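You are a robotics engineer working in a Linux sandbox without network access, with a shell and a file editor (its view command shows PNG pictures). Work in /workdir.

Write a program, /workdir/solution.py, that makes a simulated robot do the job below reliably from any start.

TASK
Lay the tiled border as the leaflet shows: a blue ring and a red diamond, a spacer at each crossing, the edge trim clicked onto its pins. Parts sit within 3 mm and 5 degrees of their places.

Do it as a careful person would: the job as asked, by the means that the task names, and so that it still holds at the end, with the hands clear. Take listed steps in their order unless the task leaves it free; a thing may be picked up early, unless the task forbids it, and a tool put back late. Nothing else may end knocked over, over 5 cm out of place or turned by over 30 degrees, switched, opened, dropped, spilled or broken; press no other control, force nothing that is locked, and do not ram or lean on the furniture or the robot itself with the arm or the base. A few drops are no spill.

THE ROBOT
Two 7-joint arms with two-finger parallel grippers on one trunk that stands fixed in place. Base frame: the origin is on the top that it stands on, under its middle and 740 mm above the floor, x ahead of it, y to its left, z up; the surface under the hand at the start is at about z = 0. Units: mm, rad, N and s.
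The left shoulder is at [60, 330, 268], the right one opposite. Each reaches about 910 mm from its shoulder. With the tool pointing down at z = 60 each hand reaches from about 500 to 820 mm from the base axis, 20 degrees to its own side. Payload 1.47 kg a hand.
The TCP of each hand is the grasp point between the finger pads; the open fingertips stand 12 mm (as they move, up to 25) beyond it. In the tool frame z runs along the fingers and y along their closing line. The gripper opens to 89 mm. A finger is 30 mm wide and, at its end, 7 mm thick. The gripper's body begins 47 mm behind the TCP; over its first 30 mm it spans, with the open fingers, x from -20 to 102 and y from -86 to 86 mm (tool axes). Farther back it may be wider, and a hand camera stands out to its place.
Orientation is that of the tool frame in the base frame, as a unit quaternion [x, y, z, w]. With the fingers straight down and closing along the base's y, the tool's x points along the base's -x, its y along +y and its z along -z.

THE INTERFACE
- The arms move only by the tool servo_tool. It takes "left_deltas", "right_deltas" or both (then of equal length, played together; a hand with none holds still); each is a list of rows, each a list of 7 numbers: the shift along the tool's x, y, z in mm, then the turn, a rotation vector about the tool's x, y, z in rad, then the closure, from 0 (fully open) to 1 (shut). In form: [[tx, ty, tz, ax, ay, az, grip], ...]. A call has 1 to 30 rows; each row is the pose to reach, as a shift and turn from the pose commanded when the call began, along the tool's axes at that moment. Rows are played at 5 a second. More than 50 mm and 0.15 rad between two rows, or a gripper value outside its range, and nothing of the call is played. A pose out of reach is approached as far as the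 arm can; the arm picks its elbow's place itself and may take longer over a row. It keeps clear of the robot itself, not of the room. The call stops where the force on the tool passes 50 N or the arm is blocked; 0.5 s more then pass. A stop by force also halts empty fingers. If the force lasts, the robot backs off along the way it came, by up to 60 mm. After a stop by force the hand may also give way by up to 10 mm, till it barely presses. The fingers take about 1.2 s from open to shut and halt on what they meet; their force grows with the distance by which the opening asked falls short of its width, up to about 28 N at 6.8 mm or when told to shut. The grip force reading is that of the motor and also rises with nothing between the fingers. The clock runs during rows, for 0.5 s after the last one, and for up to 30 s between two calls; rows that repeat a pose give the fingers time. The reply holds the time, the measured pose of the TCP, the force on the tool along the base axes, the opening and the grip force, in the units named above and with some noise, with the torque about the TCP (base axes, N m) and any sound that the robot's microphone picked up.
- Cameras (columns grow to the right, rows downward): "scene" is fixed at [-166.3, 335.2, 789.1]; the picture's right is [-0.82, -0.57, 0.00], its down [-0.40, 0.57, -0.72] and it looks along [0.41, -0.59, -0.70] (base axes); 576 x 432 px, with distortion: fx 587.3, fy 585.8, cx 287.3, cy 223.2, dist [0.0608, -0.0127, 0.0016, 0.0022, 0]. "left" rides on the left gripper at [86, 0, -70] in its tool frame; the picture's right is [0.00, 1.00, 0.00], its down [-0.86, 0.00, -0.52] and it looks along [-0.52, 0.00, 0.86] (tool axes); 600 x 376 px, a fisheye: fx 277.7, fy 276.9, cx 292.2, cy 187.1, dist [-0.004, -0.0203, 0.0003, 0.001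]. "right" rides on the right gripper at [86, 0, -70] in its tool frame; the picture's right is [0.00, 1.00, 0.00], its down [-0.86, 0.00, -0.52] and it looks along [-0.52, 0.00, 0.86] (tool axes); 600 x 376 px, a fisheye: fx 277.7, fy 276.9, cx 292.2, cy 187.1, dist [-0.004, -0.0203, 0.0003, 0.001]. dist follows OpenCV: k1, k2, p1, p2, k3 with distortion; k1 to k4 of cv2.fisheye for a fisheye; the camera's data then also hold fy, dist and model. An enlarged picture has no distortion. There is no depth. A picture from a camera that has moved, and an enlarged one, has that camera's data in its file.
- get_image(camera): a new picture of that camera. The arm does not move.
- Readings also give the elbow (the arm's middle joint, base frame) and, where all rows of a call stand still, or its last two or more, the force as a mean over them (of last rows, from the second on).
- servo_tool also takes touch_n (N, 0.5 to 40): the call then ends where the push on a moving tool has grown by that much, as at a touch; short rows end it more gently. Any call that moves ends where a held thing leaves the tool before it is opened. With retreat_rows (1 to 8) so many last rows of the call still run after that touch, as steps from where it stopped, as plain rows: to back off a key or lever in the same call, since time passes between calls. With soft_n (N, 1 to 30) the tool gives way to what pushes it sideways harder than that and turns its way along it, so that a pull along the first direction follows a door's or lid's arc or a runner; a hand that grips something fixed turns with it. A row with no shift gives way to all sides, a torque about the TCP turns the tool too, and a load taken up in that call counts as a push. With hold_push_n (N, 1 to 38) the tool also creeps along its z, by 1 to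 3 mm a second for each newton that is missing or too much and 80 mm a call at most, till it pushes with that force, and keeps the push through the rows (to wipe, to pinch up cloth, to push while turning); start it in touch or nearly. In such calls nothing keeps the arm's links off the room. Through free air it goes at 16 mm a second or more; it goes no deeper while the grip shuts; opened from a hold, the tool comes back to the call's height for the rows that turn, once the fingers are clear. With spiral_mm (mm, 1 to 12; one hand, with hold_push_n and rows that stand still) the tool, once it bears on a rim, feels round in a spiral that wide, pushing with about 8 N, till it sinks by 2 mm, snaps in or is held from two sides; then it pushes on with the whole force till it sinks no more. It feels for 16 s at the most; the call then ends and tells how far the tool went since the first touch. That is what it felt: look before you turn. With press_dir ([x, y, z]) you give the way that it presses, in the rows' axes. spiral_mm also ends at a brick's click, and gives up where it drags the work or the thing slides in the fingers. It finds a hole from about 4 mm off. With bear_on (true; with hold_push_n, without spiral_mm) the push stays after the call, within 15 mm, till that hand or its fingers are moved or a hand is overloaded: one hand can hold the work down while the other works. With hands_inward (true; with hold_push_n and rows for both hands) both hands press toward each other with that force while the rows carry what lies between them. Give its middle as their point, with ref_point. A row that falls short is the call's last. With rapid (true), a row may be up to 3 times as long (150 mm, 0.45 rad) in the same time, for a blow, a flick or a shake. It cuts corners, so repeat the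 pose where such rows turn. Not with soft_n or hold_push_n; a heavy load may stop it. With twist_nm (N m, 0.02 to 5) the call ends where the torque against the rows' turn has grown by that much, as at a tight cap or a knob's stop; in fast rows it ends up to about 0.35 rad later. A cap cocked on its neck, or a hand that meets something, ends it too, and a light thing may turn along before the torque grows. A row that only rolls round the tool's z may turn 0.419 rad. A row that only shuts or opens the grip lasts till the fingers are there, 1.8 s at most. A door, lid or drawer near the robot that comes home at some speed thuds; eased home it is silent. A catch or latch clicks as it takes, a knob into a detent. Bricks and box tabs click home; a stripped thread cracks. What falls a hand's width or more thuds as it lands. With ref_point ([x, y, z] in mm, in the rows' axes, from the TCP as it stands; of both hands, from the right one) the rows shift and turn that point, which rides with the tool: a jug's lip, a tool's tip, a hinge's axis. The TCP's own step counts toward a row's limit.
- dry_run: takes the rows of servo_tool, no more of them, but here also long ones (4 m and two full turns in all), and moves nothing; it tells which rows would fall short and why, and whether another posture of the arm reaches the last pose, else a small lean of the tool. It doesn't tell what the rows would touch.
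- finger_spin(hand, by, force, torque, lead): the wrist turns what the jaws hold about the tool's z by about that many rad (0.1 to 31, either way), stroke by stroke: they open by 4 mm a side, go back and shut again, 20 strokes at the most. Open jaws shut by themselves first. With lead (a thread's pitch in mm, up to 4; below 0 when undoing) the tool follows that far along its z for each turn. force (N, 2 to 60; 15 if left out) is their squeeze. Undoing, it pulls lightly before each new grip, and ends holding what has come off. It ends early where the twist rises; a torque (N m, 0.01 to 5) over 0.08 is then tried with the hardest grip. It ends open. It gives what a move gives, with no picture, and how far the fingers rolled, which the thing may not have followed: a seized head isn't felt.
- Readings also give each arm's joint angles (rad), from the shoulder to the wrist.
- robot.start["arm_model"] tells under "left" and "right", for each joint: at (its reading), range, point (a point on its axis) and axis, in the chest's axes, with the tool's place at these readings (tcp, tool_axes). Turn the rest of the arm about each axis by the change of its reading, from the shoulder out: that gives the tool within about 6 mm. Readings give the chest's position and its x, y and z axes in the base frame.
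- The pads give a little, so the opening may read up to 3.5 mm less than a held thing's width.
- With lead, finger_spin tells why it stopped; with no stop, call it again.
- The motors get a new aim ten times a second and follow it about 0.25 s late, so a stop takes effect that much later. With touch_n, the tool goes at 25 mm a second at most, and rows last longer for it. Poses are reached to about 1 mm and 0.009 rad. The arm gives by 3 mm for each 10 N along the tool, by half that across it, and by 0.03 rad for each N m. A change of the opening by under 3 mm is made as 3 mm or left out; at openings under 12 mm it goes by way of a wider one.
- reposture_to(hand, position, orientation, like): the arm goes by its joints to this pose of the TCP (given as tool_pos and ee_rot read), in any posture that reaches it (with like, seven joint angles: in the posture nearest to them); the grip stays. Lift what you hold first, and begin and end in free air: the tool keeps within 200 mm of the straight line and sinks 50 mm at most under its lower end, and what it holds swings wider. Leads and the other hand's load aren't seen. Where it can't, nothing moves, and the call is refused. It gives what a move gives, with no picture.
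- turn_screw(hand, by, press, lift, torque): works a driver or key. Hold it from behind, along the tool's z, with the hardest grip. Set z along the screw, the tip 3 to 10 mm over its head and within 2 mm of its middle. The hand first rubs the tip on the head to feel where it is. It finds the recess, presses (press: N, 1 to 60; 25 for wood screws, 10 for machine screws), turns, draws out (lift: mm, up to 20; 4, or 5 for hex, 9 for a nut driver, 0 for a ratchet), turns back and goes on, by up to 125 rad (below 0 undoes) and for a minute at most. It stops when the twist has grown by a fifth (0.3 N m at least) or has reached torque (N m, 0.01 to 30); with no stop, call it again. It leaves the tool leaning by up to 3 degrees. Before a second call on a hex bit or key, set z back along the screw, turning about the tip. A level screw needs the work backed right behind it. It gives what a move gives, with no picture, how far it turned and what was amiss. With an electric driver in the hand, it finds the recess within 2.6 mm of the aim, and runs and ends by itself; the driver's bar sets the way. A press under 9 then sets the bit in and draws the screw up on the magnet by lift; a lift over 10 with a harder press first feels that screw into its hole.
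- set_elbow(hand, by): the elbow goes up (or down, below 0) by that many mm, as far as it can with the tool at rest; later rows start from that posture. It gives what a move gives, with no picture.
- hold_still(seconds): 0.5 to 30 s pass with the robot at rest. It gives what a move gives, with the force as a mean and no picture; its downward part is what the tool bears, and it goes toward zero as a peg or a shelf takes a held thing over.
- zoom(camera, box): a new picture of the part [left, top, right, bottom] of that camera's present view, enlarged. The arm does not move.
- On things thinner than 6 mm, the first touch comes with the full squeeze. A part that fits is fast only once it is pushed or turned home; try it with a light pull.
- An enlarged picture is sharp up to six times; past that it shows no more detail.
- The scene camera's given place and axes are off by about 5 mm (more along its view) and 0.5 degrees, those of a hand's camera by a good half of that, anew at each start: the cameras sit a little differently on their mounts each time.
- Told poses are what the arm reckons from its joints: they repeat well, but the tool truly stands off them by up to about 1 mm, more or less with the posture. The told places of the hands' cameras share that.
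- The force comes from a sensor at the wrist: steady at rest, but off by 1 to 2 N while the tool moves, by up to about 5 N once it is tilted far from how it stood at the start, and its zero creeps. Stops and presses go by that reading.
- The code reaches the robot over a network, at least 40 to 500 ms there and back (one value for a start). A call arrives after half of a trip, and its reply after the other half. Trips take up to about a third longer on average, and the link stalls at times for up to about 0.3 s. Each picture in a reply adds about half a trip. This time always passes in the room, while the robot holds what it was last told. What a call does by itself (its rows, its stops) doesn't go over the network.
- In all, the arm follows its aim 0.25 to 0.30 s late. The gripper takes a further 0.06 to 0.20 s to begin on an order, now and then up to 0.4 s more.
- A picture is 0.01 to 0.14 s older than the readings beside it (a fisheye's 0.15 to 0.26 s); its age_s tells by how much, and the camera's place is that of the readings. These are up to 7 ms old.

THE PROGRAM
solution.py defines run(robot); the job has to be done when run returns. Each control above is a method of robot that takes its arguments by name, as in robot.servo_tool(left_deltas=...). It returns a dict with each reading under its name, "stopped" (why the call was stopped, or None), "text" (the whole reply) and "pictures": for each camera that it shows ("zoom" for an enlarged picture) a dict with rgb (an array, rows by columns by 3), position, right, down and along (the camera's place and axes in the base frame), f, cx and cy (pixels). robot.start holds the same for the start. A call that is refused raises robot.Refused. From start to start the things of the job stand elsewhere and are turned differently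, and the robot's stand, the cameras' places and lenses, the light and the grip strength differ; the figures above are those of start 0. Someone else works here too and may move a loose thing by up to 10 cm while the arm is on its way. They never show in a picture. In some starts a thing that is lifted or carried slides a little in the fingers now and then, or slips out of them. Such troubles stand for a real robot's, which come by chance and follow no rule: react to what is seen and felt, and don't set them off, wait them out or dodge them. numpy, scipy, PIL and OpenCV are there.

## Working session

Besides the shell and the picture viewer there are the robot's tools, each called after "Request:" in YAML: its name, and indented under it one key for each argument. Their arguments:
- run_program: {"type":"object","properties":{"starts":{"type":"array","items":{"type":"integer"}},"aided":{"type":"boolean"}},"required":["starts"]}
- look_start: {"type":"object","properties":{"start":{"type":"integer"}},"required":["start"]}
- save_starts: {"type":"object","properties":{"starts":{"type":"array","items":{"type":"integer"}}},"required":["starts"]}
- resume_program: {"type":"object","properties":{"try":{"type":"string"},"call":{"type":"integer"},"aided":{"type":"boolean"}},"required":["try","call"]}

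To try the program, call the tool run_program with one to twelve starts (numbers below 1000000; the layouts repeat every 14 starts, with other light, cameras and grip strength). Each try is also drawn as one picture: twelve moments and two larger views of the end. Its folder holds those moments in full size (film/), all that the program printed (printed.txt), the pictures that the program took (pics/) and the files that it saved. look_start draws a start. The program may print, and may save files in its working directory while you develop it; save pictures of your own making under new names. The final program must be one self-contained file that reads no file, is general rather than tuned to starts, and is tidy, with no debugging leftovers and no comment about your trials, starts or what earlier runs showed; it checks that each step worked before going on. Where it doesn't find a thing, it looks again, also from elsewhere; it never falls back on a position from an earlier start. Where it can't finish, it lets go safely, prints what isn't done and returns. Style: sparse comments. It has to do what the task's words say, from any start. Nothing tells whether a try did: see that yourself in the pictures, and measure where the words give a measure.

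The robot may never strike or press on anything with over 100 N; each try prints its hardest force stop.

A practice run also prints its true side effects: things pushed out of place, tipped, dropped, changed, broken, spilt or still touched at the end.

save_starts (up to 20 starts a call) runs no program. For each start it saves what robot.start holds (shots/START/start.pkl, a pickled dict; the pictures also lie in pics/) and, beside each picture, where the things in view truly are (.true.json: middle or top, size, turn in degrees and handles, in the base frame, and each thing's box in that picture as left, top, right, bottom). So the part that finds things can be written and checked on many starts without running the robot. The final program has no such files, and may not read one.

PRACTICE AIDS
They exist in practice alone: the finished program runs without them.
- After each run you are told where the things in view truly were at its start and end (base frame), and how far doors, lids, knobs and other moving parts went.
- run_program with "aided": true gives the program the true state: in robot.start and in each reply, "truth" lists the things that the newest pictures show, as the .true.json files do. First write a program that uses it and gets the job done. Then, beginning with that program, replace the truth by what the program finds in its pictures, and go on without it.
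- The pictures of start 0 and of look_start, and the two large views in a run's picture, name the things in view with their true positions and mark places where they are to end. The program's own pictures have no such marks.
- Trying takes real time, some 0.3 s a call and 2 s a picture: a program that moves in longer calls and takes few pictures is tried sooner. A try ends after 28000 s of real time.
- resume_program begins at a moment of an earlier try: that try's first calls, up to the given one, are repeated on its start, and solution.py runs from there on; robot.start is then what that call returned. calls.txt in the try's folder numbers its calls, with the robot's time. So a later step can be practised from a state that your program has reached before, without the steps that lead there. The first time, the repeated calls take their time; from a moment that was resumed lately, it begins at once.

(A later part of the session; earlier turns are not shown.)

```bash
cd /workdir && cat src/c.py
```

```text
# ---------------------------------------------------------------- arms

DOWN = np.diag([-1.0, 1.0, -1.0, 1.0])
BASES = {'left': np.array([60.0, 330.0]), 'right': np.array([60.0, -330.0])}
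PARKS = {'left': place(320, 250, 330, PI / 2), 'right': place(220, -600, 280, PI / 2)}
LOOKOUTS = {'left': [(300, -20, 250, 0.2), (300, -120, 250, PI / 2), (300, 0, 250, PI), (300, -100, 250, -PI / 2)],
            'right': [(300, -620, 250, PI / 2), (300, -400, 250, PI / 2), (320, -330, 250, PI),
                      (300, -330, 250, -PI / 2)]}


class Arm:
    def __init__(self, robot, side):
        self.robot, self.side, self.base = robot, side, BASES[side]
        self.camera, self.lens = Camera(), robot.start['pictures'][side]
        self.closure, self.shift, self.parked, self.snaps = 0.0, np.eye(4), False, 0
        self.read(robot.start)
        self.aim = self.wake = self.pose

    def read(self, reply):
        self.reply = reply
        axes = Rotation.from_quat(reply[self.side + '_ee_rot']).as_matrix()
        self.pose = rigid(axes, reply[self.side + '_tool_pos']) @ DOWN
        self.opening, self.force = reply[self.side + '_opening'], np.array(reply[self.side + '_ft_force'])
        self.joints = reply[self.side + '_joint angles']
        self.snaps += any('heard' in line and 'snap' in line for line in reply['text'].split('\n'))

    def unfold(self, pose):
        """Radius and bearing from the arm's base, height, turn of the wrist, and the two tilts."""
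        dx, dy = pose[:2, 3] - self.base
        bearing, yaw = np.arctan2(dy, dx), heading(pose)
        tilt = Rotation.from_matrix((place(yaw=-yaw) @ pose)[:3, :3]).as_rotvec()
        return np.array([np.hypot(dx, dy), bearing, pose[2, 3], (yaw - bearing + 0.1) % (2 * PI) - 0.1, *tilt[:2]])

    def fold(self, v):
        x, y = self.base + v[0] * np.array([np.cos(v[1]), np.sin(v[1])])
        return place(x, y, v[2], v[1] + v[3]) @ motion(np.array([0, 0, 0, v[4], v[5], 0]))

    def sweep(self, way, step, turn):
        """Poses along a way that swings round the base and keeps the wrist within its range."""
        path, way = [], [self.unfold(pose) for pose in way]
        for a, b in zip(way, way[1:]):
            d = b - a
            length = np.linalg.norm([d[0], d[1] * max(a[0], b[0]), d[2]])
            n = int(max(1, np.ceil(length / step), np.ceil(np.linalg.norm([d[1] + d[3], d[4], d[5]]) / turn)))
            path += [self.fold(a + d * k / n) for k in range(1, n + 1)]
        return path

    def ease(self, pose):
        """Roughly how many mm a pose lies inside what the arm can reach."""
        wrist = pose[:2, 3] + 250 * pose[:2, 2]
        own, other = (np.linalg.norm(wrist - self.base * (1, s)) for s in (1, -1))
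        turn = (heading(pose) - np.arctan2(*(wrist - self.base)[::-1])) % (2 * PI)
        return min(own - (180 if turn > PI else 192), 712 - np.hypot(own, pose[2, 3] - 25), other - 180,
                   200 * (PI - 0.35 - abs(turn - PI)))

    def rows(self, path):
        rows, last = [], np.zeros(3)
        for pose in path:
            step = inv(self.aim @ DOWN) @ pose @ DOWN
            turn = Rotation.from_matrix(step[:3, :3]).as_rotvec()
            other_way = turn * (1 - 2 * PI / max(np.linalg.norm(turn), 1e-9))
            last = min(turn, other_way, key=lambda v: np.linalg.norm(v - last))
            rows.append([*map(float, step[:3, 3]), *map(float, last), self.closure])
        return {self.side + '_deltas': rows}

    def reaches(self, way):
        scale = 1.0
        while len(path := self.sweep([self.aim, *way], 80 * scale, 0.6 * scale)) > 30 and scale < 5:
            scale *= 1.2
        try:
            text = self.robot.dry_run(**self.rows(path))['text']
        except self.robot.Refused:
            note('dry refused', len(path))  #DEV
            return False
        if 'every row is in reach' not in text: note('dry', self.side, len(path), text[:230].replace('\n', ' '))  #DEV
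        return 'every row is in reach' in text

    def play(self, path, **options):
        """Plays the rows; False where they were cut short. The wake is the pose two rows before their end."""
        reply = self.robot.servo_tool(**self.rows(path), **options)
        self.read(reply)
        reached = int(np.argmin([apart(pose, self.pose) for pose in path]))
        self.wake, self.aim, self.parked = ([self.aim] * 2 + path)[reached], path[-1], False
        miss = inv(self.aim) @ self.pose
        shift, turn = np.linalg.norm(miss[:3, 3]), lean(miss) + abs(heading(miss))
        if reply['stopped'] and 'touch_n' not in options or not reply['stopped'] and (shift > 4 or turn > .05): note('  cut', self.side, show(self.pose), 'aim', show(self.aim), reply[self.side + '_ft_force'], brief(reply))  #DEV
        if reply['stopped'] or shift > 1.8 or turn > 0.025:
            self.aim = self.pose
        return not reply['stopped'] and shift < 12 and turn < 0.08

    def move(self, *way, step=40.0, rest=1, **options):
        path = self.sweep([self.aim, *way], step, 0.14)
        path += [path[-1]] * rest
        return all(self.play(self.sweep([self.aim, path[k]], step + 1, 0.145) + path[k + 1:k + 20], **options)
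                   for k in range(0, len(path), 20))

    def go(self, *way, **options):
        done = self.move(*way, **options)
        if done and not np.allclose(self.aim, way[-1], atol=1e-3) and np.linalg.norm(self.force) < 4:
            done = self.move(way[-1])
        if not done:
            raise Trouble(f'the {self.side} arm was stopped on its way')

    def go_exactly(self, *way):
        """The motors ignore tiny steps, so the last one is made large in both shift and turn."""
        self.go(*way[:-1], raised(way[-1], 2.5) @ place(yaw=0.022), way[-1], rest=2)

    def hop_to(self, goal, slack, lift=0.0):
        """Hops till the hand's readings, not just its aim, agree with the goal, or something is in the way."""
        force = self.force
        for _ in range(4):
            miss, turn = goal[:2, 3] - self.pose[:2, 3], wrap(heading(goal) - heading(self.pose))
            if np.linalg.norm(miss) < slack and abs(turn) < 0.007 or np.linalg.norm((self.force - force)[:2]) > 2:
                return
            turn *= abs(turn) > 0.005
            aim = place(*miss, lift) @ swivelled(self.aim, turn)
            self.go(raised(self.aim, 2.5), raised(swivelled(aim, 0.015 * np.sign(turn)), 2.5), aim, rest=2)
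            lift = 0.0

    def lower(self, by, force, step, up=(0, 0, 1)):
        """Goes down till the hand meets something; gives how far it went."""
        top = self.aim
        done = self.move(place(*np.multiply(up, -by)) @ top, step=step, touch_n=force)
        went = (top[:3, 3] - self.pose[:3, 3]) @ up
        if not done:
            self.aim = place(*np.multiply(up, -went)) @ top
        return went

    def wiggle(self, depth, radius):
        """Circles twice while it pushes down."""
        low = raised(self.aim, -depth)
        self.play([place(*point) @ low for point in ring(radius, 0, 6)] * 2 + [low] * 2)

    @property
    def twisted(self):
        return abs(self.joints[2]) > 1.2

    def untwist(self):
        """The shoulder winds up over many moves, till its limits keep the elbow from rising."""
        _, bearing, _, turn, _, _ = self.unfold(self.aim)
        sign, tool = 1 if self.side == 'right' else -1, self.aim @ DOWN
        like = [sign * bearing, -0.6, 0, self.joints[3], 0, 1.35, sign * (PI - turn)]
        was = self.joints  #DEV
        with contextlib.suppress(self.robot.Refused):
            self.read(self.robot.reposture_to(hand=self.side, position=tool[:3, 3].tolist(), like=list(map(float, like)),
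                                              orientation=Rotation.from_matrix(tool[:3, :3]).as_quat().tolist()))
        note('  untwist', self.side, was, self.joints, show(self.pose), brief(self.reply))  #DEV
        self.aim = self.pose

    def keep_elbow_up(self):
        out, elbow = self.pose[:2, 3] - self.base, self.reply[self.side + '_elbow'][:2] - self.base
        if abs(out[0] * elbow[1] - out[1] * elbow[0]) > 95 * np.linalg.norm(out):
            self.read(self.robot.set_elbow(hand=self.side, by=200))
            note('  elbow', self.side, elbow + self.base, self.reply[self.side + '_elbow'])  #DEV
            self.aim = self.pose

    def ask(self, opening):
        self.closure = float(np.clip(1 - (opening + 0.3) / 88.9, 0, 1)) if opening else 1.0

    def grip(self, opening):
        self.ask(opening)
        self.play([self.aim] * 3)

    def look(self, points=None):
        """The camera's whole view, or the part of it that holds the points, enlarged."""
        if points is None:
            name, reply = self.side, self.robot.get_image(camera=self.side)
        else:
            uv = fisheye(self.lens, apply(inv(self.pose @ DOWN @ rigid(CAMERA_AXES, CAMERA_AT)), points))
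            lo, hi = np.clip(uv.min(0) - 4, 0, (540, 316)), np.clip(uv.max(0) + 4, 60, (600, 376))
            name, reply = 'zoom', self.robot.zoom(camera=self.side, box=[int(v) for v in (*lo, *hi)])
        return View(reply['pictures'][name], self.pose, self.opening, self.camera)


# ---------------------------------------------------------------- planning

BOARD_BOXES = [((-85, -130, 0), (75, 130, BED)), ((52, -113, 0), (60, 113, RAIL)),
               ((-52, 105, 0), (52, 113, RAIL)), ((-52, -113, 0), (52, -105, RAIL)),
               ((-62, 82, 0), (-56, 88, 22)), ((-62, -88, 0), (-56, -82, 22))]
STOREYS = np.array([0, 60, 75, 90, 105, 120, 140, 160, 180, 210, 240, 280])
DEPTHS = {'blue': 6.0, 'red': 6.0, 'spacer': 9.5, 'trim': 5.5}
DISC = (0, 0, -15.8)
ROWS = (26.85, -26.9)
COLUMNS = (-79.9, -26.65, 26.65, 79.9)
CORNERS = ((0, 0), (0, 3), (1, 0), (1, 3))


@functools.lru_cache(None)
def hand_points(opening):
    half, tip = opening / 2, -fingertip(opening)
    wide = max(half + 42, 60)
    finger = np.vstack([lattice((-15, half, tip), (15, half + 7.5, tip), 3.8),
                        lattice((-16, half + 2, tip + 17), (16, half + 15, tip + 17), 7),
                        lattice((-20, half + 28, tip + 40), (20, half + 28, tip + 40), 20)])
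    body = [lattice((-104, -wide, 47), (22, wide, 47), 26), lattice((-114, -wide, 77), (42, wide, 77), 32)]
    return np.vstack([finger, finger * (1, -1, 1), *body, ring(55, 150, 12), ring(55, 230, 12)])


def grips(part):
    """(cost, the hand's pose in the part's frame, whether the part can be laid or stood up with it)."""
    if part.toppled:
        disc, yaw = apply(part.pose, DISC), np.arctan2(*-part.pose[1::-1, 2])
        stances = ((0, -0.35, 3.3), (0.5, -0.45, 3.3), (0.5, -0.25, 3.3), (10, 0, 7.5), (11, 0.3, 3.3), (16, 0, 2))
        for turn, (cost, pitch, depth) in itertools.product((0, PI), stances):
            shift = max(15 - (7.8 - depth * np.cos(pitch)) / np.sin(abs(pitch)), -2) * -np.sign(pitch) if pitch else 0
            hand = place(*disc, yaw + turn) @ pitched(pitch) @ place(shift, 0, fingertip(part.width) - depth)
            if turn == 0 or pitch >= 0:
                yield cost, inv(part.pose) @ hand, turn == 0 and (pitch < 0 or lean(part.pose) + pitch < 1.5)
        return
    if part.kind in TILES and part.up == 'side':
        for turn, pitch in itertools.product((PI, 0), (0, 0.3, -0.3)):
            yield 8 * (not turn) + 5 * abs(pitch), place(0, 0, -14, turn) @ pitched(pitch) @ place(z=fingertip(50)), turn > 0
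        return
    if part.kind == 'spacer':
        turns, shifts = [(k * PI / 8, (2, 1, 0, 1)[k % 4]) for k in range(16)], [(7, 0)]
    elif part.kind == 'trim':
        turns, shifts = [(PI / 2, 0), (-PI / 2, 0)], [(s, (s / 35) ** 2) for s in (0, 25, -25, 50, -50, 68, -68)]
    else:
        turns, shifts = [(k * PI / 2, 0) for k in range(4)], [(0, 0), (10, 1.5), (-10, 1.5)]
    for (turn, a), (shift, b), pitch in itertools.product(turns, shifts, (0, 0.2, -0.2, 0.35, -0.35, 0.47, -0.47)):
        depth = min(part.height, 16) - 3 - 15 * np.sin(abs(pitch)) if pitch else DEPTHS[part.kind]
        shift *= part.kind != 'spacer' or not pitch
        grip = place(0, 0, -depth, turn) @ place(shift) @ pitched(pitch) @ place(z=fingertip(part.width))
        fits = pitch < -0.3 if part.kind in TILES and part.up == 'back' else pitch == 0
        yield a + b + 5 * abs(pitch) + 8 * (part.up != 'top' and not fits), grip, fits


def resting(part, grip, fits):
    """The pose, about the origin, in which a part is let go: tipped toward upright where it lies
    wrongly and the grip fits for that."""
    pick, pose = part.pose @ grip, place(z=part.height, yaw=heading(part.pose))
    if part.toppled:
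        pose = place(yaw=heading(pick)) @ pitched(min(1.15, fits * lean(part.pose) - np.arcsin(pick[2, 0]))) @ inv(grip)
    elif part.up == 'top' or not fits:
        return pose
    elif part.up == 'back':
        pose = pose @ grip @ pitched(PI / 2) @ inv(grip)
    else:
        pose = pose @ pitched(-1.0)
    points = np.vstack([apply(grip, hand_points(part.width)), *(SPACER if part.toppled else [corners(part.lo, part.hi)])])
    x, y, _ = apply(pose, (0, 0, -part.height / 2))
    return place(-x, -y, 0.8 - apply(pose, points)[:, 2].min()) @ pose


def settled(part, pose):
    """The pose that a part takes when it is let go in this one, and which face is up then."""
    x, y, _ = apply(pose, (0, 0, -part.height / 2))
    if lean(pose) < 0.7 or part.up == 'side':
        up = part.up if lean(pose) < 0.7 else 'top'
        return place(x, y, Part(part.kind, pose, up).height, heading(pose)), up
    if part.up == 'back':
        return place(x, y, Part(part.kind, pose, 'side').height, np.arctan2(*-pose[1::-1, 2])), 'side'
    return place(x, y, 9, np.arctan2(*pose[1::-1, 2])) @ pitched(1.85) @ place(z=15.8), 'top'


class Plan:
    """An arm takes a part with a grip and brings it to a goal: a slot, or a free spot (slot None)."""

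    def __init__(self, arm, part, grip, goal=None, slot=None):
        self.arm, self.part, self.grip, self.goal, self.slot = arm, part, grip, goal, slot
        self.width, self.wide = part.width, part.width + (8 if part.kind in TILES else 12)
        self.key = (arm.side, part.kind, *np.round(flat(part.pose @ grip) / (15, 15, 0.3)), round(lean(grip), 1))

    @property
    def pick(self):
        return self.part.pose @ self.grip

    @property
    def up(self):
        """The way out from the pick: as steep as the plane of the jaws allows."""
        closing = self.pick[:3, 1]
        up = (0, 0, 1) - closing * closing[2]
        return up / np.linalg.norm(up)

    def above(self, by):
        return place(*self.up * by) @ self.pick

    @property
    def hover(self):
        """The hand's pose with the part just above all that lies on the board."""
        return raised(self.goal, FACE + 4 - self.part.lowest(self.goal)) @ self.grip


class Room:
    def __init__(self, board):
        self.board, self.loose, self.laid = board, [], {}
        self.fixed = [(board, np.array(lo, float), np.array(hi, float)) for lo, hi in BOARD_BOXES]
        self.once_bare = np.zeros(GRID.shape[:2], bool)
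        self.survey(self.once_bare, self.once_bare)

    def survey(self, table, covered):
        """Notes where the table is, and where something stands on it that isn't part of the job."""
        self.table, self.covered, self.bare = table, covered, table & ~covered
        self.once_bare = self.once_bare | self.bare
        heights = standing(covered, self.board[0, 3])
        self.distance = CELL * np.stack([cv2.distanceTransform((heights <= z).astype(np.uint8), cv2.DIST_L2, 5)
                                         for z in STOREYS]).clip(0, 1000)

    def newly_covered(self):
        spots = [place(*middle) for middle, _ in blobs(without_specks(self.covered & self.once_bare, 6, 500))]
        return sorted((spot for spot in spots if apart(spot, self.board) < 450), key=lambda spot: apart(spot, self.board))

    @property
    def parts(self):
        return [*self.loose, *self.laid.values()]

    def boxes(self, without=None):
        return self.fixed + [part.box() for part in self.parts if part is not without]

    def near_board(self, part):
        return (abs(apply(inv(self.board), part.pose[:3, 3])[:2]) < np.add((85, 130), part.hi[1])).all()

    @staticmethod
    def cells(points):
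        index = np.round((points[:, :2] - GRID[0, 0]) / CELL).astype(int)
        return tuple(np.clip(index, 0, np.array(GRID.shape[:2]) - 1).T)

    def clearance(self, points, without):
        storey = np.maximum(np.searchsorted(STOREYS, points[:, 2] - 5, 'right') - 1, 0)
        least = self.distance[(storey, *self.cells(points))].min() - 4 if points[:, 2].min() > -0.1 else -1
        low = points[points[:, 2] < 75]
        return min(least, distance(low, self.boxes(without))) if len(low) else least

    def room_for(self, arm, poses, opening, without=None):
        points = []
        for pose in poses:
            inward = np.r_[arm.base - pose[:2, 3], 0]
            wrist = apply(pose, (0, 0, 245)) + 76 * inward / np.linalg.norm(inward)
            points += [apply(pose, hand_points(round(opening))), wrist + ring(60, -45, 10)]
        return self.clearance(np.vstack(points), without)

    def room_at(self, points, without):
        posts = [(BASES['left'], 62), (BASES['right'], 62), ((0, 0), 48)]
        return min(self.clearance(points, without),
                   *(np.linalg.norm(points[:, :2] - at, axis=1).min() - radius for at, radius in posts))

    def room_under(self, part, poses):
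        points = np.vstack([lattice(part.lo, (*part.hi[:2], part.lo[2]), 9), corners(part.lo, part.hi)])
        return self.room_at(np.vstack([apply(pose, points) for pose in poses]), part)

    def routes(self, arm, start, end, opening, plan=None):
        """Clear ways between two poses: up, over, perhaps by a detour, and down."""
        part, found = plan and plan.part, []
        floor = min(max(start[2, 3], end[2, 3] + (3 if plan else 0)), 160)
        detours = [(0, 0), (-90, 0), (0, -90), (50, 0), (0, 50), (50, 50), (-170, 0), (0, -170), (-90, -90)]
        for (out, back), rise in itertools.product(detours, (0, -160, 18, 45, 90)):
            a, b = (at_height(pose, max(pose[2, 3], floor + rise)) for pose in (start, end))
            way = [a] + [place(out) @ a] * bool(out) + [place(back) @ b] * bool(back) + [b]
            path = [a] + arm.sweep(way, 20, 0.2)
            if any(len(way) == len(other) and np.allclose(way, other) for other in found):
                continue
            if min(map(arm.ease, path)) < min(0, arm.ease(start), arm.ease(end)) - 1:
                continue
            if self.room_for(arm, path, opening, part) < min(4, self.room_for(arm, [a, b], opening, part) - 1):
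                continue
            if plan is None or self.room_under(part, [pose @ inv(plan.grip) for pose in path]) > 4:
                found.append(way)
                yield [pose for pose in way if not np.allclose(pose, start) and not np.allclose(pose, end)] + [end]

    def holds(self, arm, part, fit_only):
        """(cost, grip, whether it fits) for the ways in which an arm can get at a part."""
        found = []
        for cost, grip, fits in grips(part):
            pick = part.pose @ grip
            if fit_only and not fits or (ease := arm.ease(pick)) < 0:
                continue
            room = self.room_for(arm, [pick], Plan(arm, part, grip).wide, part)
            if room > 0.5:
                found.append((cost + max(0, 6 - room) + max(0, 25 - ease) / 8, grip, fits))
        return sorted(found, key=lambda f: f[0])

    def in_the_way(self, arms, wanted):
        """The loose parts, the nearest first, without which a wanted one could be got at."""
        gaps = {part: min(part.gap(other) for other in wanted) for part in self.loose if part not in wanted}
        near, loose = sorted((part for part in gaps if gaps[part] < 60), key=gaps.get), self.loose
        self.loose = [part for part in loose if part not in near]
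        helps = any(self.holds(arm, part, False) for arm in arms for part in wanted)
        self.loose = loose
        return near if helps else []

    def direct_plans(self, arm, parts, wishes):
        """wishes: (slot, kind, pose, cost)."""
        found = []
        for part in parts:
            wanted = [wish for wish in wishes if wish[1] == part.kind]
            for cost, grip, _ in self.holds(arm, part, True) if wanted else ():
                for slot, _, goal, extra in wanted:
                    ease = min(arm.ease(goal @ grip), arm.ease(raised(goal @ grip, 20)))
                    if ease > 0 and self.room_for(arm, [goal @ grip], part.width + 6, part) > 0.5:
                        found.append((cost + extra + max(0, 25 - ease) / 8, Plan(arm, part, grip, goal, slot)))
        return found

    def propped_plans(self, arm, trim, grip):
        """Plans that roll the trim onto its next face. One end rests on a tile, which leaves room for the lower finger."""
        found = []
        for slot, turn, flip in itertools.product(CORNERS, (0, 0.4, -0.4, 0.75, -0.75), (0, PI)):
            x, y = ROWS[slot[0]], COLUMNS[slot[1]]
            over = 25 / np.cos(turn)
            slope = motion(np.array([0, over, 0, -np.arcsin(FACE / (226 - over)), 0, 0]))
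            edge = self.board @ place(x, y, FACE, turn + PI * (y < 0)) @ slope @ place(0, 113 - over)
            goal = edge @ place(yaw=flip) @ pitched(-1.08) @ place(trim.hi[0], 0, trim.height)
            if slot in self.laid and (ease := arm.ease(goal @ grip)) > 10 and self.room_for(arm, [goal @ grip], 24, trim) > 6:
                if self.room_at(apply(edge, lattice((-14, -55, 1), (14, 113, 1), 9)), trim) > 3:
                    found.append((abs(turn) - min(ease, 80) / 50, Plan(arm, trim, grip, goal)))
        return [plan for _, plan in sorted(found, key=lambda f: f[0])]

    def side_plans(self, arm, part, grip, fits, suits):
        """Plans that bring a part to a free spot of the table that suits, the nearest first."""
        if fits and part.kind == 'trim' and part.up != 'top':
            yield from self.propped_plans(arm, part, grip)
            if part.grounded:
                return
            fits = False
        here, rest = flat(part.pose) * (1, 1, 0), resting(part, grip, fits)
        found = [here] if part.grounded and lean(rest) < 0.3 else []
        spots = [np.array([x, y, turn]) for x, y in lattice((150, -560), (450, 60), 30)
                 for turn in (0, 0.4, -0.4, 0.9, -0.9, 1.57, -1.57, 2.3, -2.3, PI)]
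        upright = Part(part.kind, rest)
        under = lattice(upright.lo - (12, 12, 0), (*upright.hi[:2] + 12, upright.lo[2]), 9)
        for spot in sorted(spots, key=lambda s: np.hypot(*(s - here)[:2]) + 40 * abs(s[2])):
            goal = place(*spot[:2], 0, spot[2]) @ rest
            pose = place(*spot[:2], upright.height, heading(goal))
            if any(np.linalg.norm((spot - other) * (1, 1, 60)) < 50 for other in found):
                continue
            if part.kind == 'trim' and abs(wrap(heading(goal), PI)) > 1.2 or arm.ease(goal @ grip) < 10:
                continue
            points = apply(pose, under)
            if not self.bare[self.cells(points)].all() or self.room_at(points, part) < 4:
                continue
            if self.room_for(arm, [goal @ grip], part.width + 8, part) < 6:
                continue
            was = part.pose, part.up
            part.lay(*settled(part, goal))
            good = suits(part)
            part.lay(*was)
            if good:
                found.append(spot)
                yield Plan(arm, part, grip, goal)
```

```bash
cd /workdir && sed -n 1,400p src/d.py
```

```text
# ---------------------------------------------------------------- the job

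SLID_IN = ((1, 1), (1, 2))
ORDER = ([(0, column) for column in range(4)], [(1, 0), (1, 3)], SLID_IN)
COUNTS = {'blue': 4, 'red': 4, 'spacer': 3, 'trim': 1}
NUDGES = ((0, 0, 0), (-22, 30, 0.15), (10, -25, -0.1))


def colour(slot):
    return 'blue' if slot[1] > 1 else 'red'


class Job:
    def __init__(self, robot):
        self.robot = robot
        self.arms = [Arm(robot, 'right'), Arm(robot, 'left')]
        self.room = self.carrying = self.lost = None
        self.failed, self.crooked = collections.Counter(), set()
        self.searches, self.unsure, self.disturbed, self.clicked, self.inspected = 0, False, False, False, False

    # ------------------------------------------------------------ getting about

    def use(self, arm):
        """Parks the other arm, and first sets either right whose shoulder has wound up."""
        for other in sorted(self.arms, key=lambda other: other.parked):
            if not other.parked and (other is not arm or other.twisted):
                self.travel(other, PARKS[other.side])
                if other.twisted:
                    other.untwist()
                other.keep_elbow_up()
                other.parked = True

    def way_to(self, arm, pose, opening, then=(), tries=3):
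        """A clear way that the arm can follow, and from whose end it can go on."""
        ways = self.room.routes(arm, arm.aim, pose, opening)
        return next((way for way in itertools.islice(ways, tries) if arm.reaches([*way, *then])), None)

    def travel(self, arm, pose):
        free = self.room is None or min(arm.aim[2, 3], pose[2, 3]) > 230
        way = [pose] if free else self.way_to(arm, pose, 88.9 * (1 - arm.closure), tries=20)
        if way is None:
            raise Trouble(f'no clear way for the {arm.side} arm')
        arm.go(*way)

    def go_to_one(self, spots, opening, down=0, onto=None):
        """Brings an arm to the cheapest (cost, pose) that it reaches, and from which it can go down."""
        options = [(cost + 1.5 * arm.parked + max(0, 25 - ease) / 5 + abs(arm.unfold(pose) - arm.unfold(arm.aim))[3] / 4,
                    arm, pose) for arm in self.arms for cost, pose in spots
                   if (ease := min(arm.ease(pose), arm.ease(raised(pose, -down)))) > 0]
        for _, arm, pose in sorted(options, key=lambda o: o[0])[:30]:
            if self.room.room_for(arm, [pose] + [raised(pose, -down)] * bool(onto), opening, onto) > (0 if onto else 3):
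                self.use(arm)
                if way := self.way_to(arm, pose, max(opening, arm.opening), [raised(pose, -down)], 2):
                    arm.ask(opening)
                    arm.go(*way, rest=2)
                    return arm
        raise Trouble('a place is out of reach')

    # ------------------------------------------------------------ looking round

    def look_round(self, arm, nudge):
        self.use(arm)
        arm.ask(89)
        views = []
        for x, y, z, yaw in LOOKOUTS[arm.side]:
            self.travel(arm, place(x + nudge[0], y + nudge[1], z, yaw + nudge[2]))
            views.append(arm.look())
        return views

    def look_at_board(self, arm, board, yaws):
        self.use(arm)
        arm.ask(89)
        views = []
        for yaw in yaws:
            spots = (board @ place(x, y, 175, yaw) for x, y in ((0, 0), (0, 50), (20, 90), (0, 130)))
            self.travel(arm, next((pose for pose in spots if arm.ease(pose) > 40), board @ place(0, 170, 175, yaw)))
            views.append(arm.look(apply(board, lattice((-88, -133, BED), (78, 133, BED), 40))))
        return views

    def explore(self):
        """Finds the board and the parts, and from three sides of the board how each camera sits."""
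        views, board, nudge = [], None, NUDGES[self.searches % 3]
        self.searches += 1
        for arm in self.arms[::-1]:
            own = self.look_round(arm, nudge)
            learn_tint(arm.camera, own)
            views += own
            board = find_board(views) if board is None else board
            if board is not None:
                board = calibrate(arm.camera, self.look_at_board(arm, board, (-PI / 2, PI, PI / 2)), board)
            note('board', arm.side, None if board is None else show(board), arm.camera.mount * (1, 1, 1, 57, 57, 57))  #DEV
        if board is None or not all(arm.camera.mount.any() for arm in self.arms):
            raise Trouble('the board was not found')
        self.room = Room(board)
        self.take_stock(views)

    def take_stock(self, views):
        room, board = self.room, self.room.board
        bed = (board, *np.array(BOARD_BOXES[0], float))
        bare, table = table_map(views)
        covered = table & ~bare & ~footprint(bed, 14)
        allowed = table & (standing(covered, board[0, 3]) < 100) & ~footprint(bed, 2)
        parts = find_tiles(views, allowed) + find_spacers(views, allowed)
        for part in parts:
            allowed &= ~footprint(part.box(), 2)
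        if 'trim' not in room.laid:
            parts += find_trim(views, allowed)
        odd = [part for part in room.loose if not part.ready]
        parts = odd + [part for part in parts if all(old.gap(part) > 5 for old in odd)]
        tents = standing(covered, board[0, 3]) > 100
        tents = cv2.dilate(tents.astype(np.uint8), np.ones((37, 1), np.uint8)) > 0
        for part in parts:
            covered &= ~(footprint(part.box(), 4) | footprint(part.box(), 20) & ~tents)
        room.loose = parts
        room.survey(table, without_specks(covered, 4, 250))
        note('stock', ' '.join(f'{p.kind[0]}({p.pose[0, 3]:.0f},{p.pose[1, 3]:.0f})' for p in parts))  #DEV

    def search(self):
        """Looks over the whole table again. What is missing then may be on the board, or be an unknown shape."""
        room, nudge = self.room, NUDGES[self.searches % 3]
        self.searches += 1
        arms = sorted(self.arms, key=lambda arm: arm.parked)
        self.take_stock([view for arm in arms for view in self.look_round(arm, nudge)])
        self.unsure, views = False, None
        for kind, count in COUNTS.items():
            if sum(part.kind == kind for part in room.parts) < count:
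                views = views or self.look_at_board(self.arms[0], room.board, (PI / 2, -PI / 2))
                if not self.retrieve(views, Part(kind, room.board)) and not self.lost and (spots := room.newly_covered()):
                    self.lost = Part(kind, spots[self.failed['shape'] % len(spots)])
                    self.failed['shape'] += 1
        note('  newly covered', *map(show, room.newly_covered()))  #DEV

    def look_for_lost(self):
        """Looks from two sides at where a part was last; then from two others, and more widely."""
        lost, self.lost, self.unsure = self.lost, None, True
        (x, y), taken = lost.pose[:2, 3], []
        spots = [(np.hypot(*off) / 25, k * PI / 4, off) for off in lattice((-80, -80), (80, 80), 40) for k in range(8)]
        for size, z in ((170 if lost.kind == 'trim' else 125, 160), (200, 190)):
            views = []
            for gap in (0.5, 2):
                arm = self.go_to_one([(cost + 3 * any(abs(wrap(yaw - other)) < 0.9 for other in taken),
                                       place(*off + (x, y), z, yaw))
                                      for cost, yaw, off in spots if not taken or abs(wrap(yaw - taken[-1])) > gap], 89)
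                views.append(arm.look(lattice((x - size, y - size, 15), (x + size, y + size, 15), 50)))
                taken.append(heading(arm.aim))
            if self.retrieve(views, lost):
                self.unsure = False
                return

    def retrieve(self, views, last):
        room = self.room
        part = find_lost(views, last, room.parts, room.boxes())
        if part is None:
            return False
        pose = part.pose
        if part.kind == 'trim':
            fall = (pose[:2, 3] - last.pose[:2, 3]) * (1 if last.up == 'top' else -1)
            pose = pose @ place(yaw=PI * (pose[:2, 0] @ (last.pose[:2, 0] if last.up == 'side' else fall) < 0))
            part.lay(pose, 'back' if (last.up, part.up) == ('back', 'top') else part.up)
        if lean(pose) < 0.15 and pose[2, 3] < part.height + 3.5 - 15 * lean(pose):
            part.pose = levelled(pose, part.height)
        for ground in (0, BED, FACE) if lean(pose) > 1.6 else ():
            if abs(sunk := ground + 8.6 - apply(pose, DISC)[2]) < 2.5:
                part.pose = raised(pose, sunk)
        self.disturbed |= room.near_board(part)
        room.survey(room.table, room.covered & ~(footprint(part.box(), 20) & room.once_bare))
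        if part.up != 'top' or (slot := self.slot_of(part)) is None:
            room.loose.append(part)
        elif part.kind in TILES:
            part.pose, room.laid[slot] = levelled(pose, FACE), part
            self.crooked.add(slot)
        else:
            room.laid[slot] = part
        return True

    def slot_of(self, part):
        """The free slot that a part lies in, or into which a tile can be slid."""
        if part.kind in TILES:
            slots = [slot for slot in itertools.product((0, 1), range(4)) if colour(slot) == part.kind]
            period, slack = 2 * PI, (13, 13, 2, 0.3, 0.05)
        elif part.kind == 'spacer':
            slots, period, slack = range(3), PI / 2, (2.5, 2.5, 2.5, 0.1, 0.1)
        else:
            slots, period, slack = ['trim'], PI, (1.5, 3, 9, 0.014, 0.15)
        for slot in slots:
            miss = inv(self.proper(slot)) @ part.pose
            if slot not in self.room.laid and (abs(np.r_[miss[:3, 3], wrap(heading(miss), period), lean(miss)]) < slack).all():
                return slot
        return None

    def lose(self, part, why):
        room = self.room
        room.loose = [other for other in room.loose if other is not part]
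        room.laid = {slot: other for slot, other in room.laid.items() if other is not part}
        self.lost = part
        raise Trouble(why)

    def align(self, view, centre, subject=None):
        """Sets a view of the board right by the board and by the tiles that lie on it."""
        room = self.room
        others = [part for part in room.laid.values() if part is not subject]
        in_way = [part.box(1.5) for part in [subject, *others] if part and (part is subject or part.kind not in TILES)]
        tiles = [part for part in others if part.kind in TILES and apart(part.pose, centre) < 130]
        things = [(view, board_edges(apply(inv(room.board), view.eye)), in_way + [part.box(0.6) for part in others])]
        things += [(view, TILES[tile.kind], in_way) for tile in tiles]
        frame = place(*centre[:2, 3], FACE)
        poses = [room.board] + [tile.pose for tile in tiles]
        x, found = refine(things, lambda x: [frame @ motion(x) @ inv(frame) @ T for T in poses],
                          (0.8, 0.8, 0.5, 0.001, 0.001, 0.002), (2.5, 1.5, 0.8, 0.6))
        if sum(share * count for share, count in found) > 40:
            view.shift = frame @ inv(motion(x)) @ inv(frame) @ view.shift
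        note('   study', apply(view.shift, frame[:3, 3]) - frame[:3, 3], ' '.join(f'{s:.2f}/{n}' for s, n in found))  #DEV
        keep(view, [(t[1], T, t[2]) for t, T in zip(things, poses)])  #DEV
        for tile, (share, count) in zip(tiles, found[1:]):
            if count > 80 and share < 0.9 and subject is not None and apart(tile.pose, centre) < 90:
                pose, better = fit([view], tile, tile.pose, (1, 1, 0, 0, 0, 0.02), (2.5, 1.2, 0.6), in_way)
                note('   moved?', show(inv(room.board) @ tile.pose), show(inv(room.board) @ pose), f'{share:.2f} {better:.2f}')  #DEV
                if better > max(share + 0.1, 0.85):
                    tile.pose = pose

    def study(self, arm, subject, extent):
        """A close view of a part on or over the board."""
        board = self.room.board
        middle = apply(inv(board), subject.pose[:3, 3])
        lo, hi = np.maximum(middle[:2] - extent, (-88, -122)), np.minimum(middle[:2] + extent, (66, 122))
        view = arm.look(apply(board, lattice((*lo, FACE - 4), (*hi, FACE - 4), 20)))
        view.shift = arm.shift
        self.align(view, subject.pose, subject)
        arm.shift = view.shift
        return view

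    def inspect(self):
        """Measures all that has been laid, from both ends of the board."""
        room, arm = self.room, self.arms[0]
        views = self.look_at_board(arm, room.board, (PI / 2, -PI / 2)[::1 if heading(arm.aim) > 0 else -1])
        for view in views:
            self.align(view, room.board)
        for slot, part in [item for item in room.laid.items() if item[0] != 'trim' or self.clicked]:
            boxes = [other.box() for other in room.laid.values()
                     if other is not part and (other.kind == 'spacer' or part.kind == 'spacer')]
            spread = (2, 2, 0, 0, 0, 0.04) if part.kind in TILES else (1, 1, 2, 0.02, 0.02, 0.01)
            pose, share = best_fit(views, part, [part.pose, self.proper(slot)], spread, (4, 2.5, 1.5, 0.8), boxes)
            miss = inv(self.proper(slot)) @ pose
            note('  inspect', slot, show(miss), f'{share:.2f}')  #DEV
            for view in views: keep(view, [(part.edges(view), pose, boxes)])  #DEV
            if share < 0.45 or part.kind not in TILES and np.linalg.norm(miss[:3, 3]) > 4:
                self.lose(part, f'a {part.kind} part has left its place')
            if part.kind in TILES:
                part.pose = pose
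        final = self.clicked
        for slot, part in room.laid.items():
            if part.kind in TILES and not (self.close(slot, 2.2, 0.06) if final else self.straight(slot, 3)):
                self.crooked.add(slot)
        self.disturbed, self.inspected = False, final and not self.crooked

    # ------------------------------------------------------------ fetching

    def way_with(self, plan, start, before=(), tries=3):
        """A way with the part from `start` to above its goal; `before` leads the arm to `start`."""
        arm = plan.arm
        lifted = raised(start, max(12, FACE + 7 - plan.part.lowest(start @ inv(plan.grip))))
        for way in itertools.islice(self.room.routes(arm, lifted, plan.hover, plan.width, plan), tries):
            if arm.reaches([*before, start, lifted, *way, plan.goal @ plan.grip]):
                return [lifted] + way
        return None

    def workable(self, plan):
        self.use(plan.arm)
        there = self.way_to(plan.arm, plan.above(70), plan.wide, [plan.pick], 2)
        return there and self.way_with(plan, plan.pick, there)

    def choose(self, wishes):
        """A plan that lays a part, or else one that brings a part to where it can be got at."""
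        room = self.room
        due = [part for part in room.loose if any(part.kind == wish[1] for wish in wishes)]
        strays = [part for part in room.loose if not (part.ready if part in due else part.grounded)]
        wanted = strays or due
        if not wanted:
            self.unsure = True
            raise Trouble('a part was not found')
        options = []
        for arm in () if strays else self.arms:
            plans = [(cost + 4 * self.failed[plan.key] + 1.5 * arm.parked, plan)
                     for cost, plan in room.direct_plans(arm, wanted, wishes) if self.failed[plan.key] < 2]
            options.append(sorted(plans, key=lambda p: p[0])[:6])
        for plans in sorted(filter(None, options), key=lambda plans: plans[0][0]):
            for _, plan in plans:
                if self.workable(plan):
                    return plan

        def can_be_laid(part, dearest):
            return any(cost < dearest for arm in self.arms for cost, _ in room.direct_plans(arm, [part], wishes))

        if strays:
            aims = [(wanted, lambda part: any(room.holds(arm, part, True) for arm in self.arms))]
        else:
            aims = [(wanted, functools.partial(can_be_laid, dearest=dearest)) for dearest in (3.2, 7)]
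        aims += [([part], lambda part: all(part.gap(other) > 65 for other in wanted))
                 for part in room.in_the_way(self.arms, wanted)]
        for parts, suits in aims:
            if plan := self.choose_aside(parts, suits):
                return plan
        self.failed['reach'] += 1
        if self.failed['reach'] % 2:
            self.unsure = True
            raise Trouble('a part is out of reach')
        return self.drag(wanted[0])

    def choose_aside(self, parts, suits):
        holds = [(cost + 1.5 * arm.parked + 3 * self.failed[Plan(arm, part, grip).key], arm, part, grip, fits)
                 for arm in self.arms for part in parts for cost, grip, fits in self.room.holds(arm, part, False)[:10]]
        for _, arm, part, grip, fits in sorted(holds, key=lambda h: h[0])[:20]:
            if self.failed[Plan(arm, part, grip).key] < 2:
                for plan in itertools.islice(self.room.side_plans(arm, part, grip, fits, suits), 2 if part.ready else 4):
                    if self.workable(plan):
                        return plan
        return None

    def drag(self, part):
        """Draws a part that the jaws can't get round toward free space, with the fingertips on it."""
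        points, (x, y, z) = apply(part.pose, lattice(part.lo, part.hi, 9)), part.middle
        points[:, 2] = z
        shift = max(ring(24, 0, 12), key=lambda s: sum(self.room.room_at(points + s * k, part) for k in (0.3, 0.6, 1)))
        z += (9 if part.toppled else part.height / 2) + fingertip(0) + 35
        spots = [place(x, y, z, k * PI / 4) @ pitched(pitch) for k in range(8) for pitch in (0, 0.25, -0.25)]
        spots = [(9 * lean(pose), place(*pose[:2, 2] * fingertip(0)) @ pose) for pose in spots]
        arm = self.go_to_one(spots, 0, 33, part)
        note('  drag', part.kind, show(part.pose), shift)  #DEV
        arm.lower(42, 3, 3)
        self.disturbed |= self.room.near_board(part)
        arm.move(raised(arm.aim, -0.7), place(*shift[:2], -0.7) @ arm.aim, step=3, touch_n=20)
        self.lose(part, 'a part had to be drawn clear')

    def spot(self, arm, part):
        """Measures a loose part from close by."""
        view = arm.look(None if part.kind == 'trim' else part.pose[:3, 3] + lattice((-42, -42, -8), (42, 42, -8), 21))
        guesses, spread, reaches = [part.pose], (4, 4, 0, 0, 0, 0.05), (6, 4, 2, 1, 0.8)
        if not part.grounded:
            spread, reaches = (1.5, 1.5, 0 if part.toppled else 1, 0.03, 0.03, 0.03), (3, 2, 1, 0.8)
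        elif part.kind == 'trim' or part.up != 'top':
            spread = (4, 4, 0.7, 0, 0, 0.05)
        elif part.kind == 'spacer':
            guesses = [part.pose @ place(yaw=k * PI / 8) for k in (0, 2, 1, -1)]
            spread, reaches = (3, 3, 0, 0, 0, 0.2), (5, 3, 1.5, 0.7)
        pose, share = best_fit([view], part, guesses, spread, reaches, axes=np.eye(4), enough=0.95,
                               on_table=part.grounded)
        note('  spot', part.kind, show(pose), f'{share:.2f} moved {apart(pose, part.pose):.1f}')  #DEV
        keep(view, [(part.edges(view, part.grounded), pose, ())])  #DEV
        if share < 0.55:
            self.lose(part, 'a part is not where it was')
        part.pose = at_height(pose, part.height) if part.grounded else pose

    def fetch(self, wishes):
        """Brings a part to just above a wished place; None where one was only put aside."""
        for _ in range(4):
            plan = self.choose(wishes)
            arm, part, planned = plan.arm, plan.part, plan.pick
            note('plan', arm.side, part.kind, show(part.pose), 'pick', show(plan.pick), '->', plan.slot, show(plan.goal))  #DEV
            arm.ask(plan.wide)
            self.travel(arm, plan.above(70))
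            arm.keep_elbow_up()
            self.failed[plan.key] += 1
            self.spot(arm, part)
            self.failed[plan.key] -= 1
            if apart(planned, plan.pick) > 6 or abs(wrap(heading(planned) - heading(plan.pick))) > 0.15:
                continue
            way = self.way_with(plan, plan.pick)
            if way and self.room.room_for(arm, [plan.pick], plan.wide, part) > 0.3:
                self.take(plan, way)
                return self.put_down(plan) if plan.slot is None else plan
        raise Trouble('a part could not be got at')

    def take(self, plan, way):
        arm, part = plan.arm, plan.part
        self.failed[plan.key] += 1
        arm.go_exactly(plan.above(24))
        short = 24 - arm.lower(24, 5, 4.8, plan.up)
        if short > (2 if part.grounded else 5):
            self.lose(part, 'the fingers met something')
        if short > 2:
            plan.grip = inv(part.pose) @ arm.aim
        arm.grip(0)
        note('  grip', arm.opening, arm.reply[arm.side + '_grip_force'])  #DEV
        if not -3.5 < arm.opening - plan.width < (5.5 if part.toppled else 2):
            self.lose(part, 'the grip missed')
        self.carrying = plan
        self.room.loose.remove(part)
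        arm.go(way[0], step=12, rest=0)
        arm.go_exactly(*way[1:])
        self.check_hold(plan)
        self.failed[plan.key] -= 0.7

    def check_hold(self, plan):
        if plan.arm.opening < plan.width - 4:
            raise Trouble('a part slipped from the fingers')

    def release(self, plan, pose):
        self.check_hold(plan)
```

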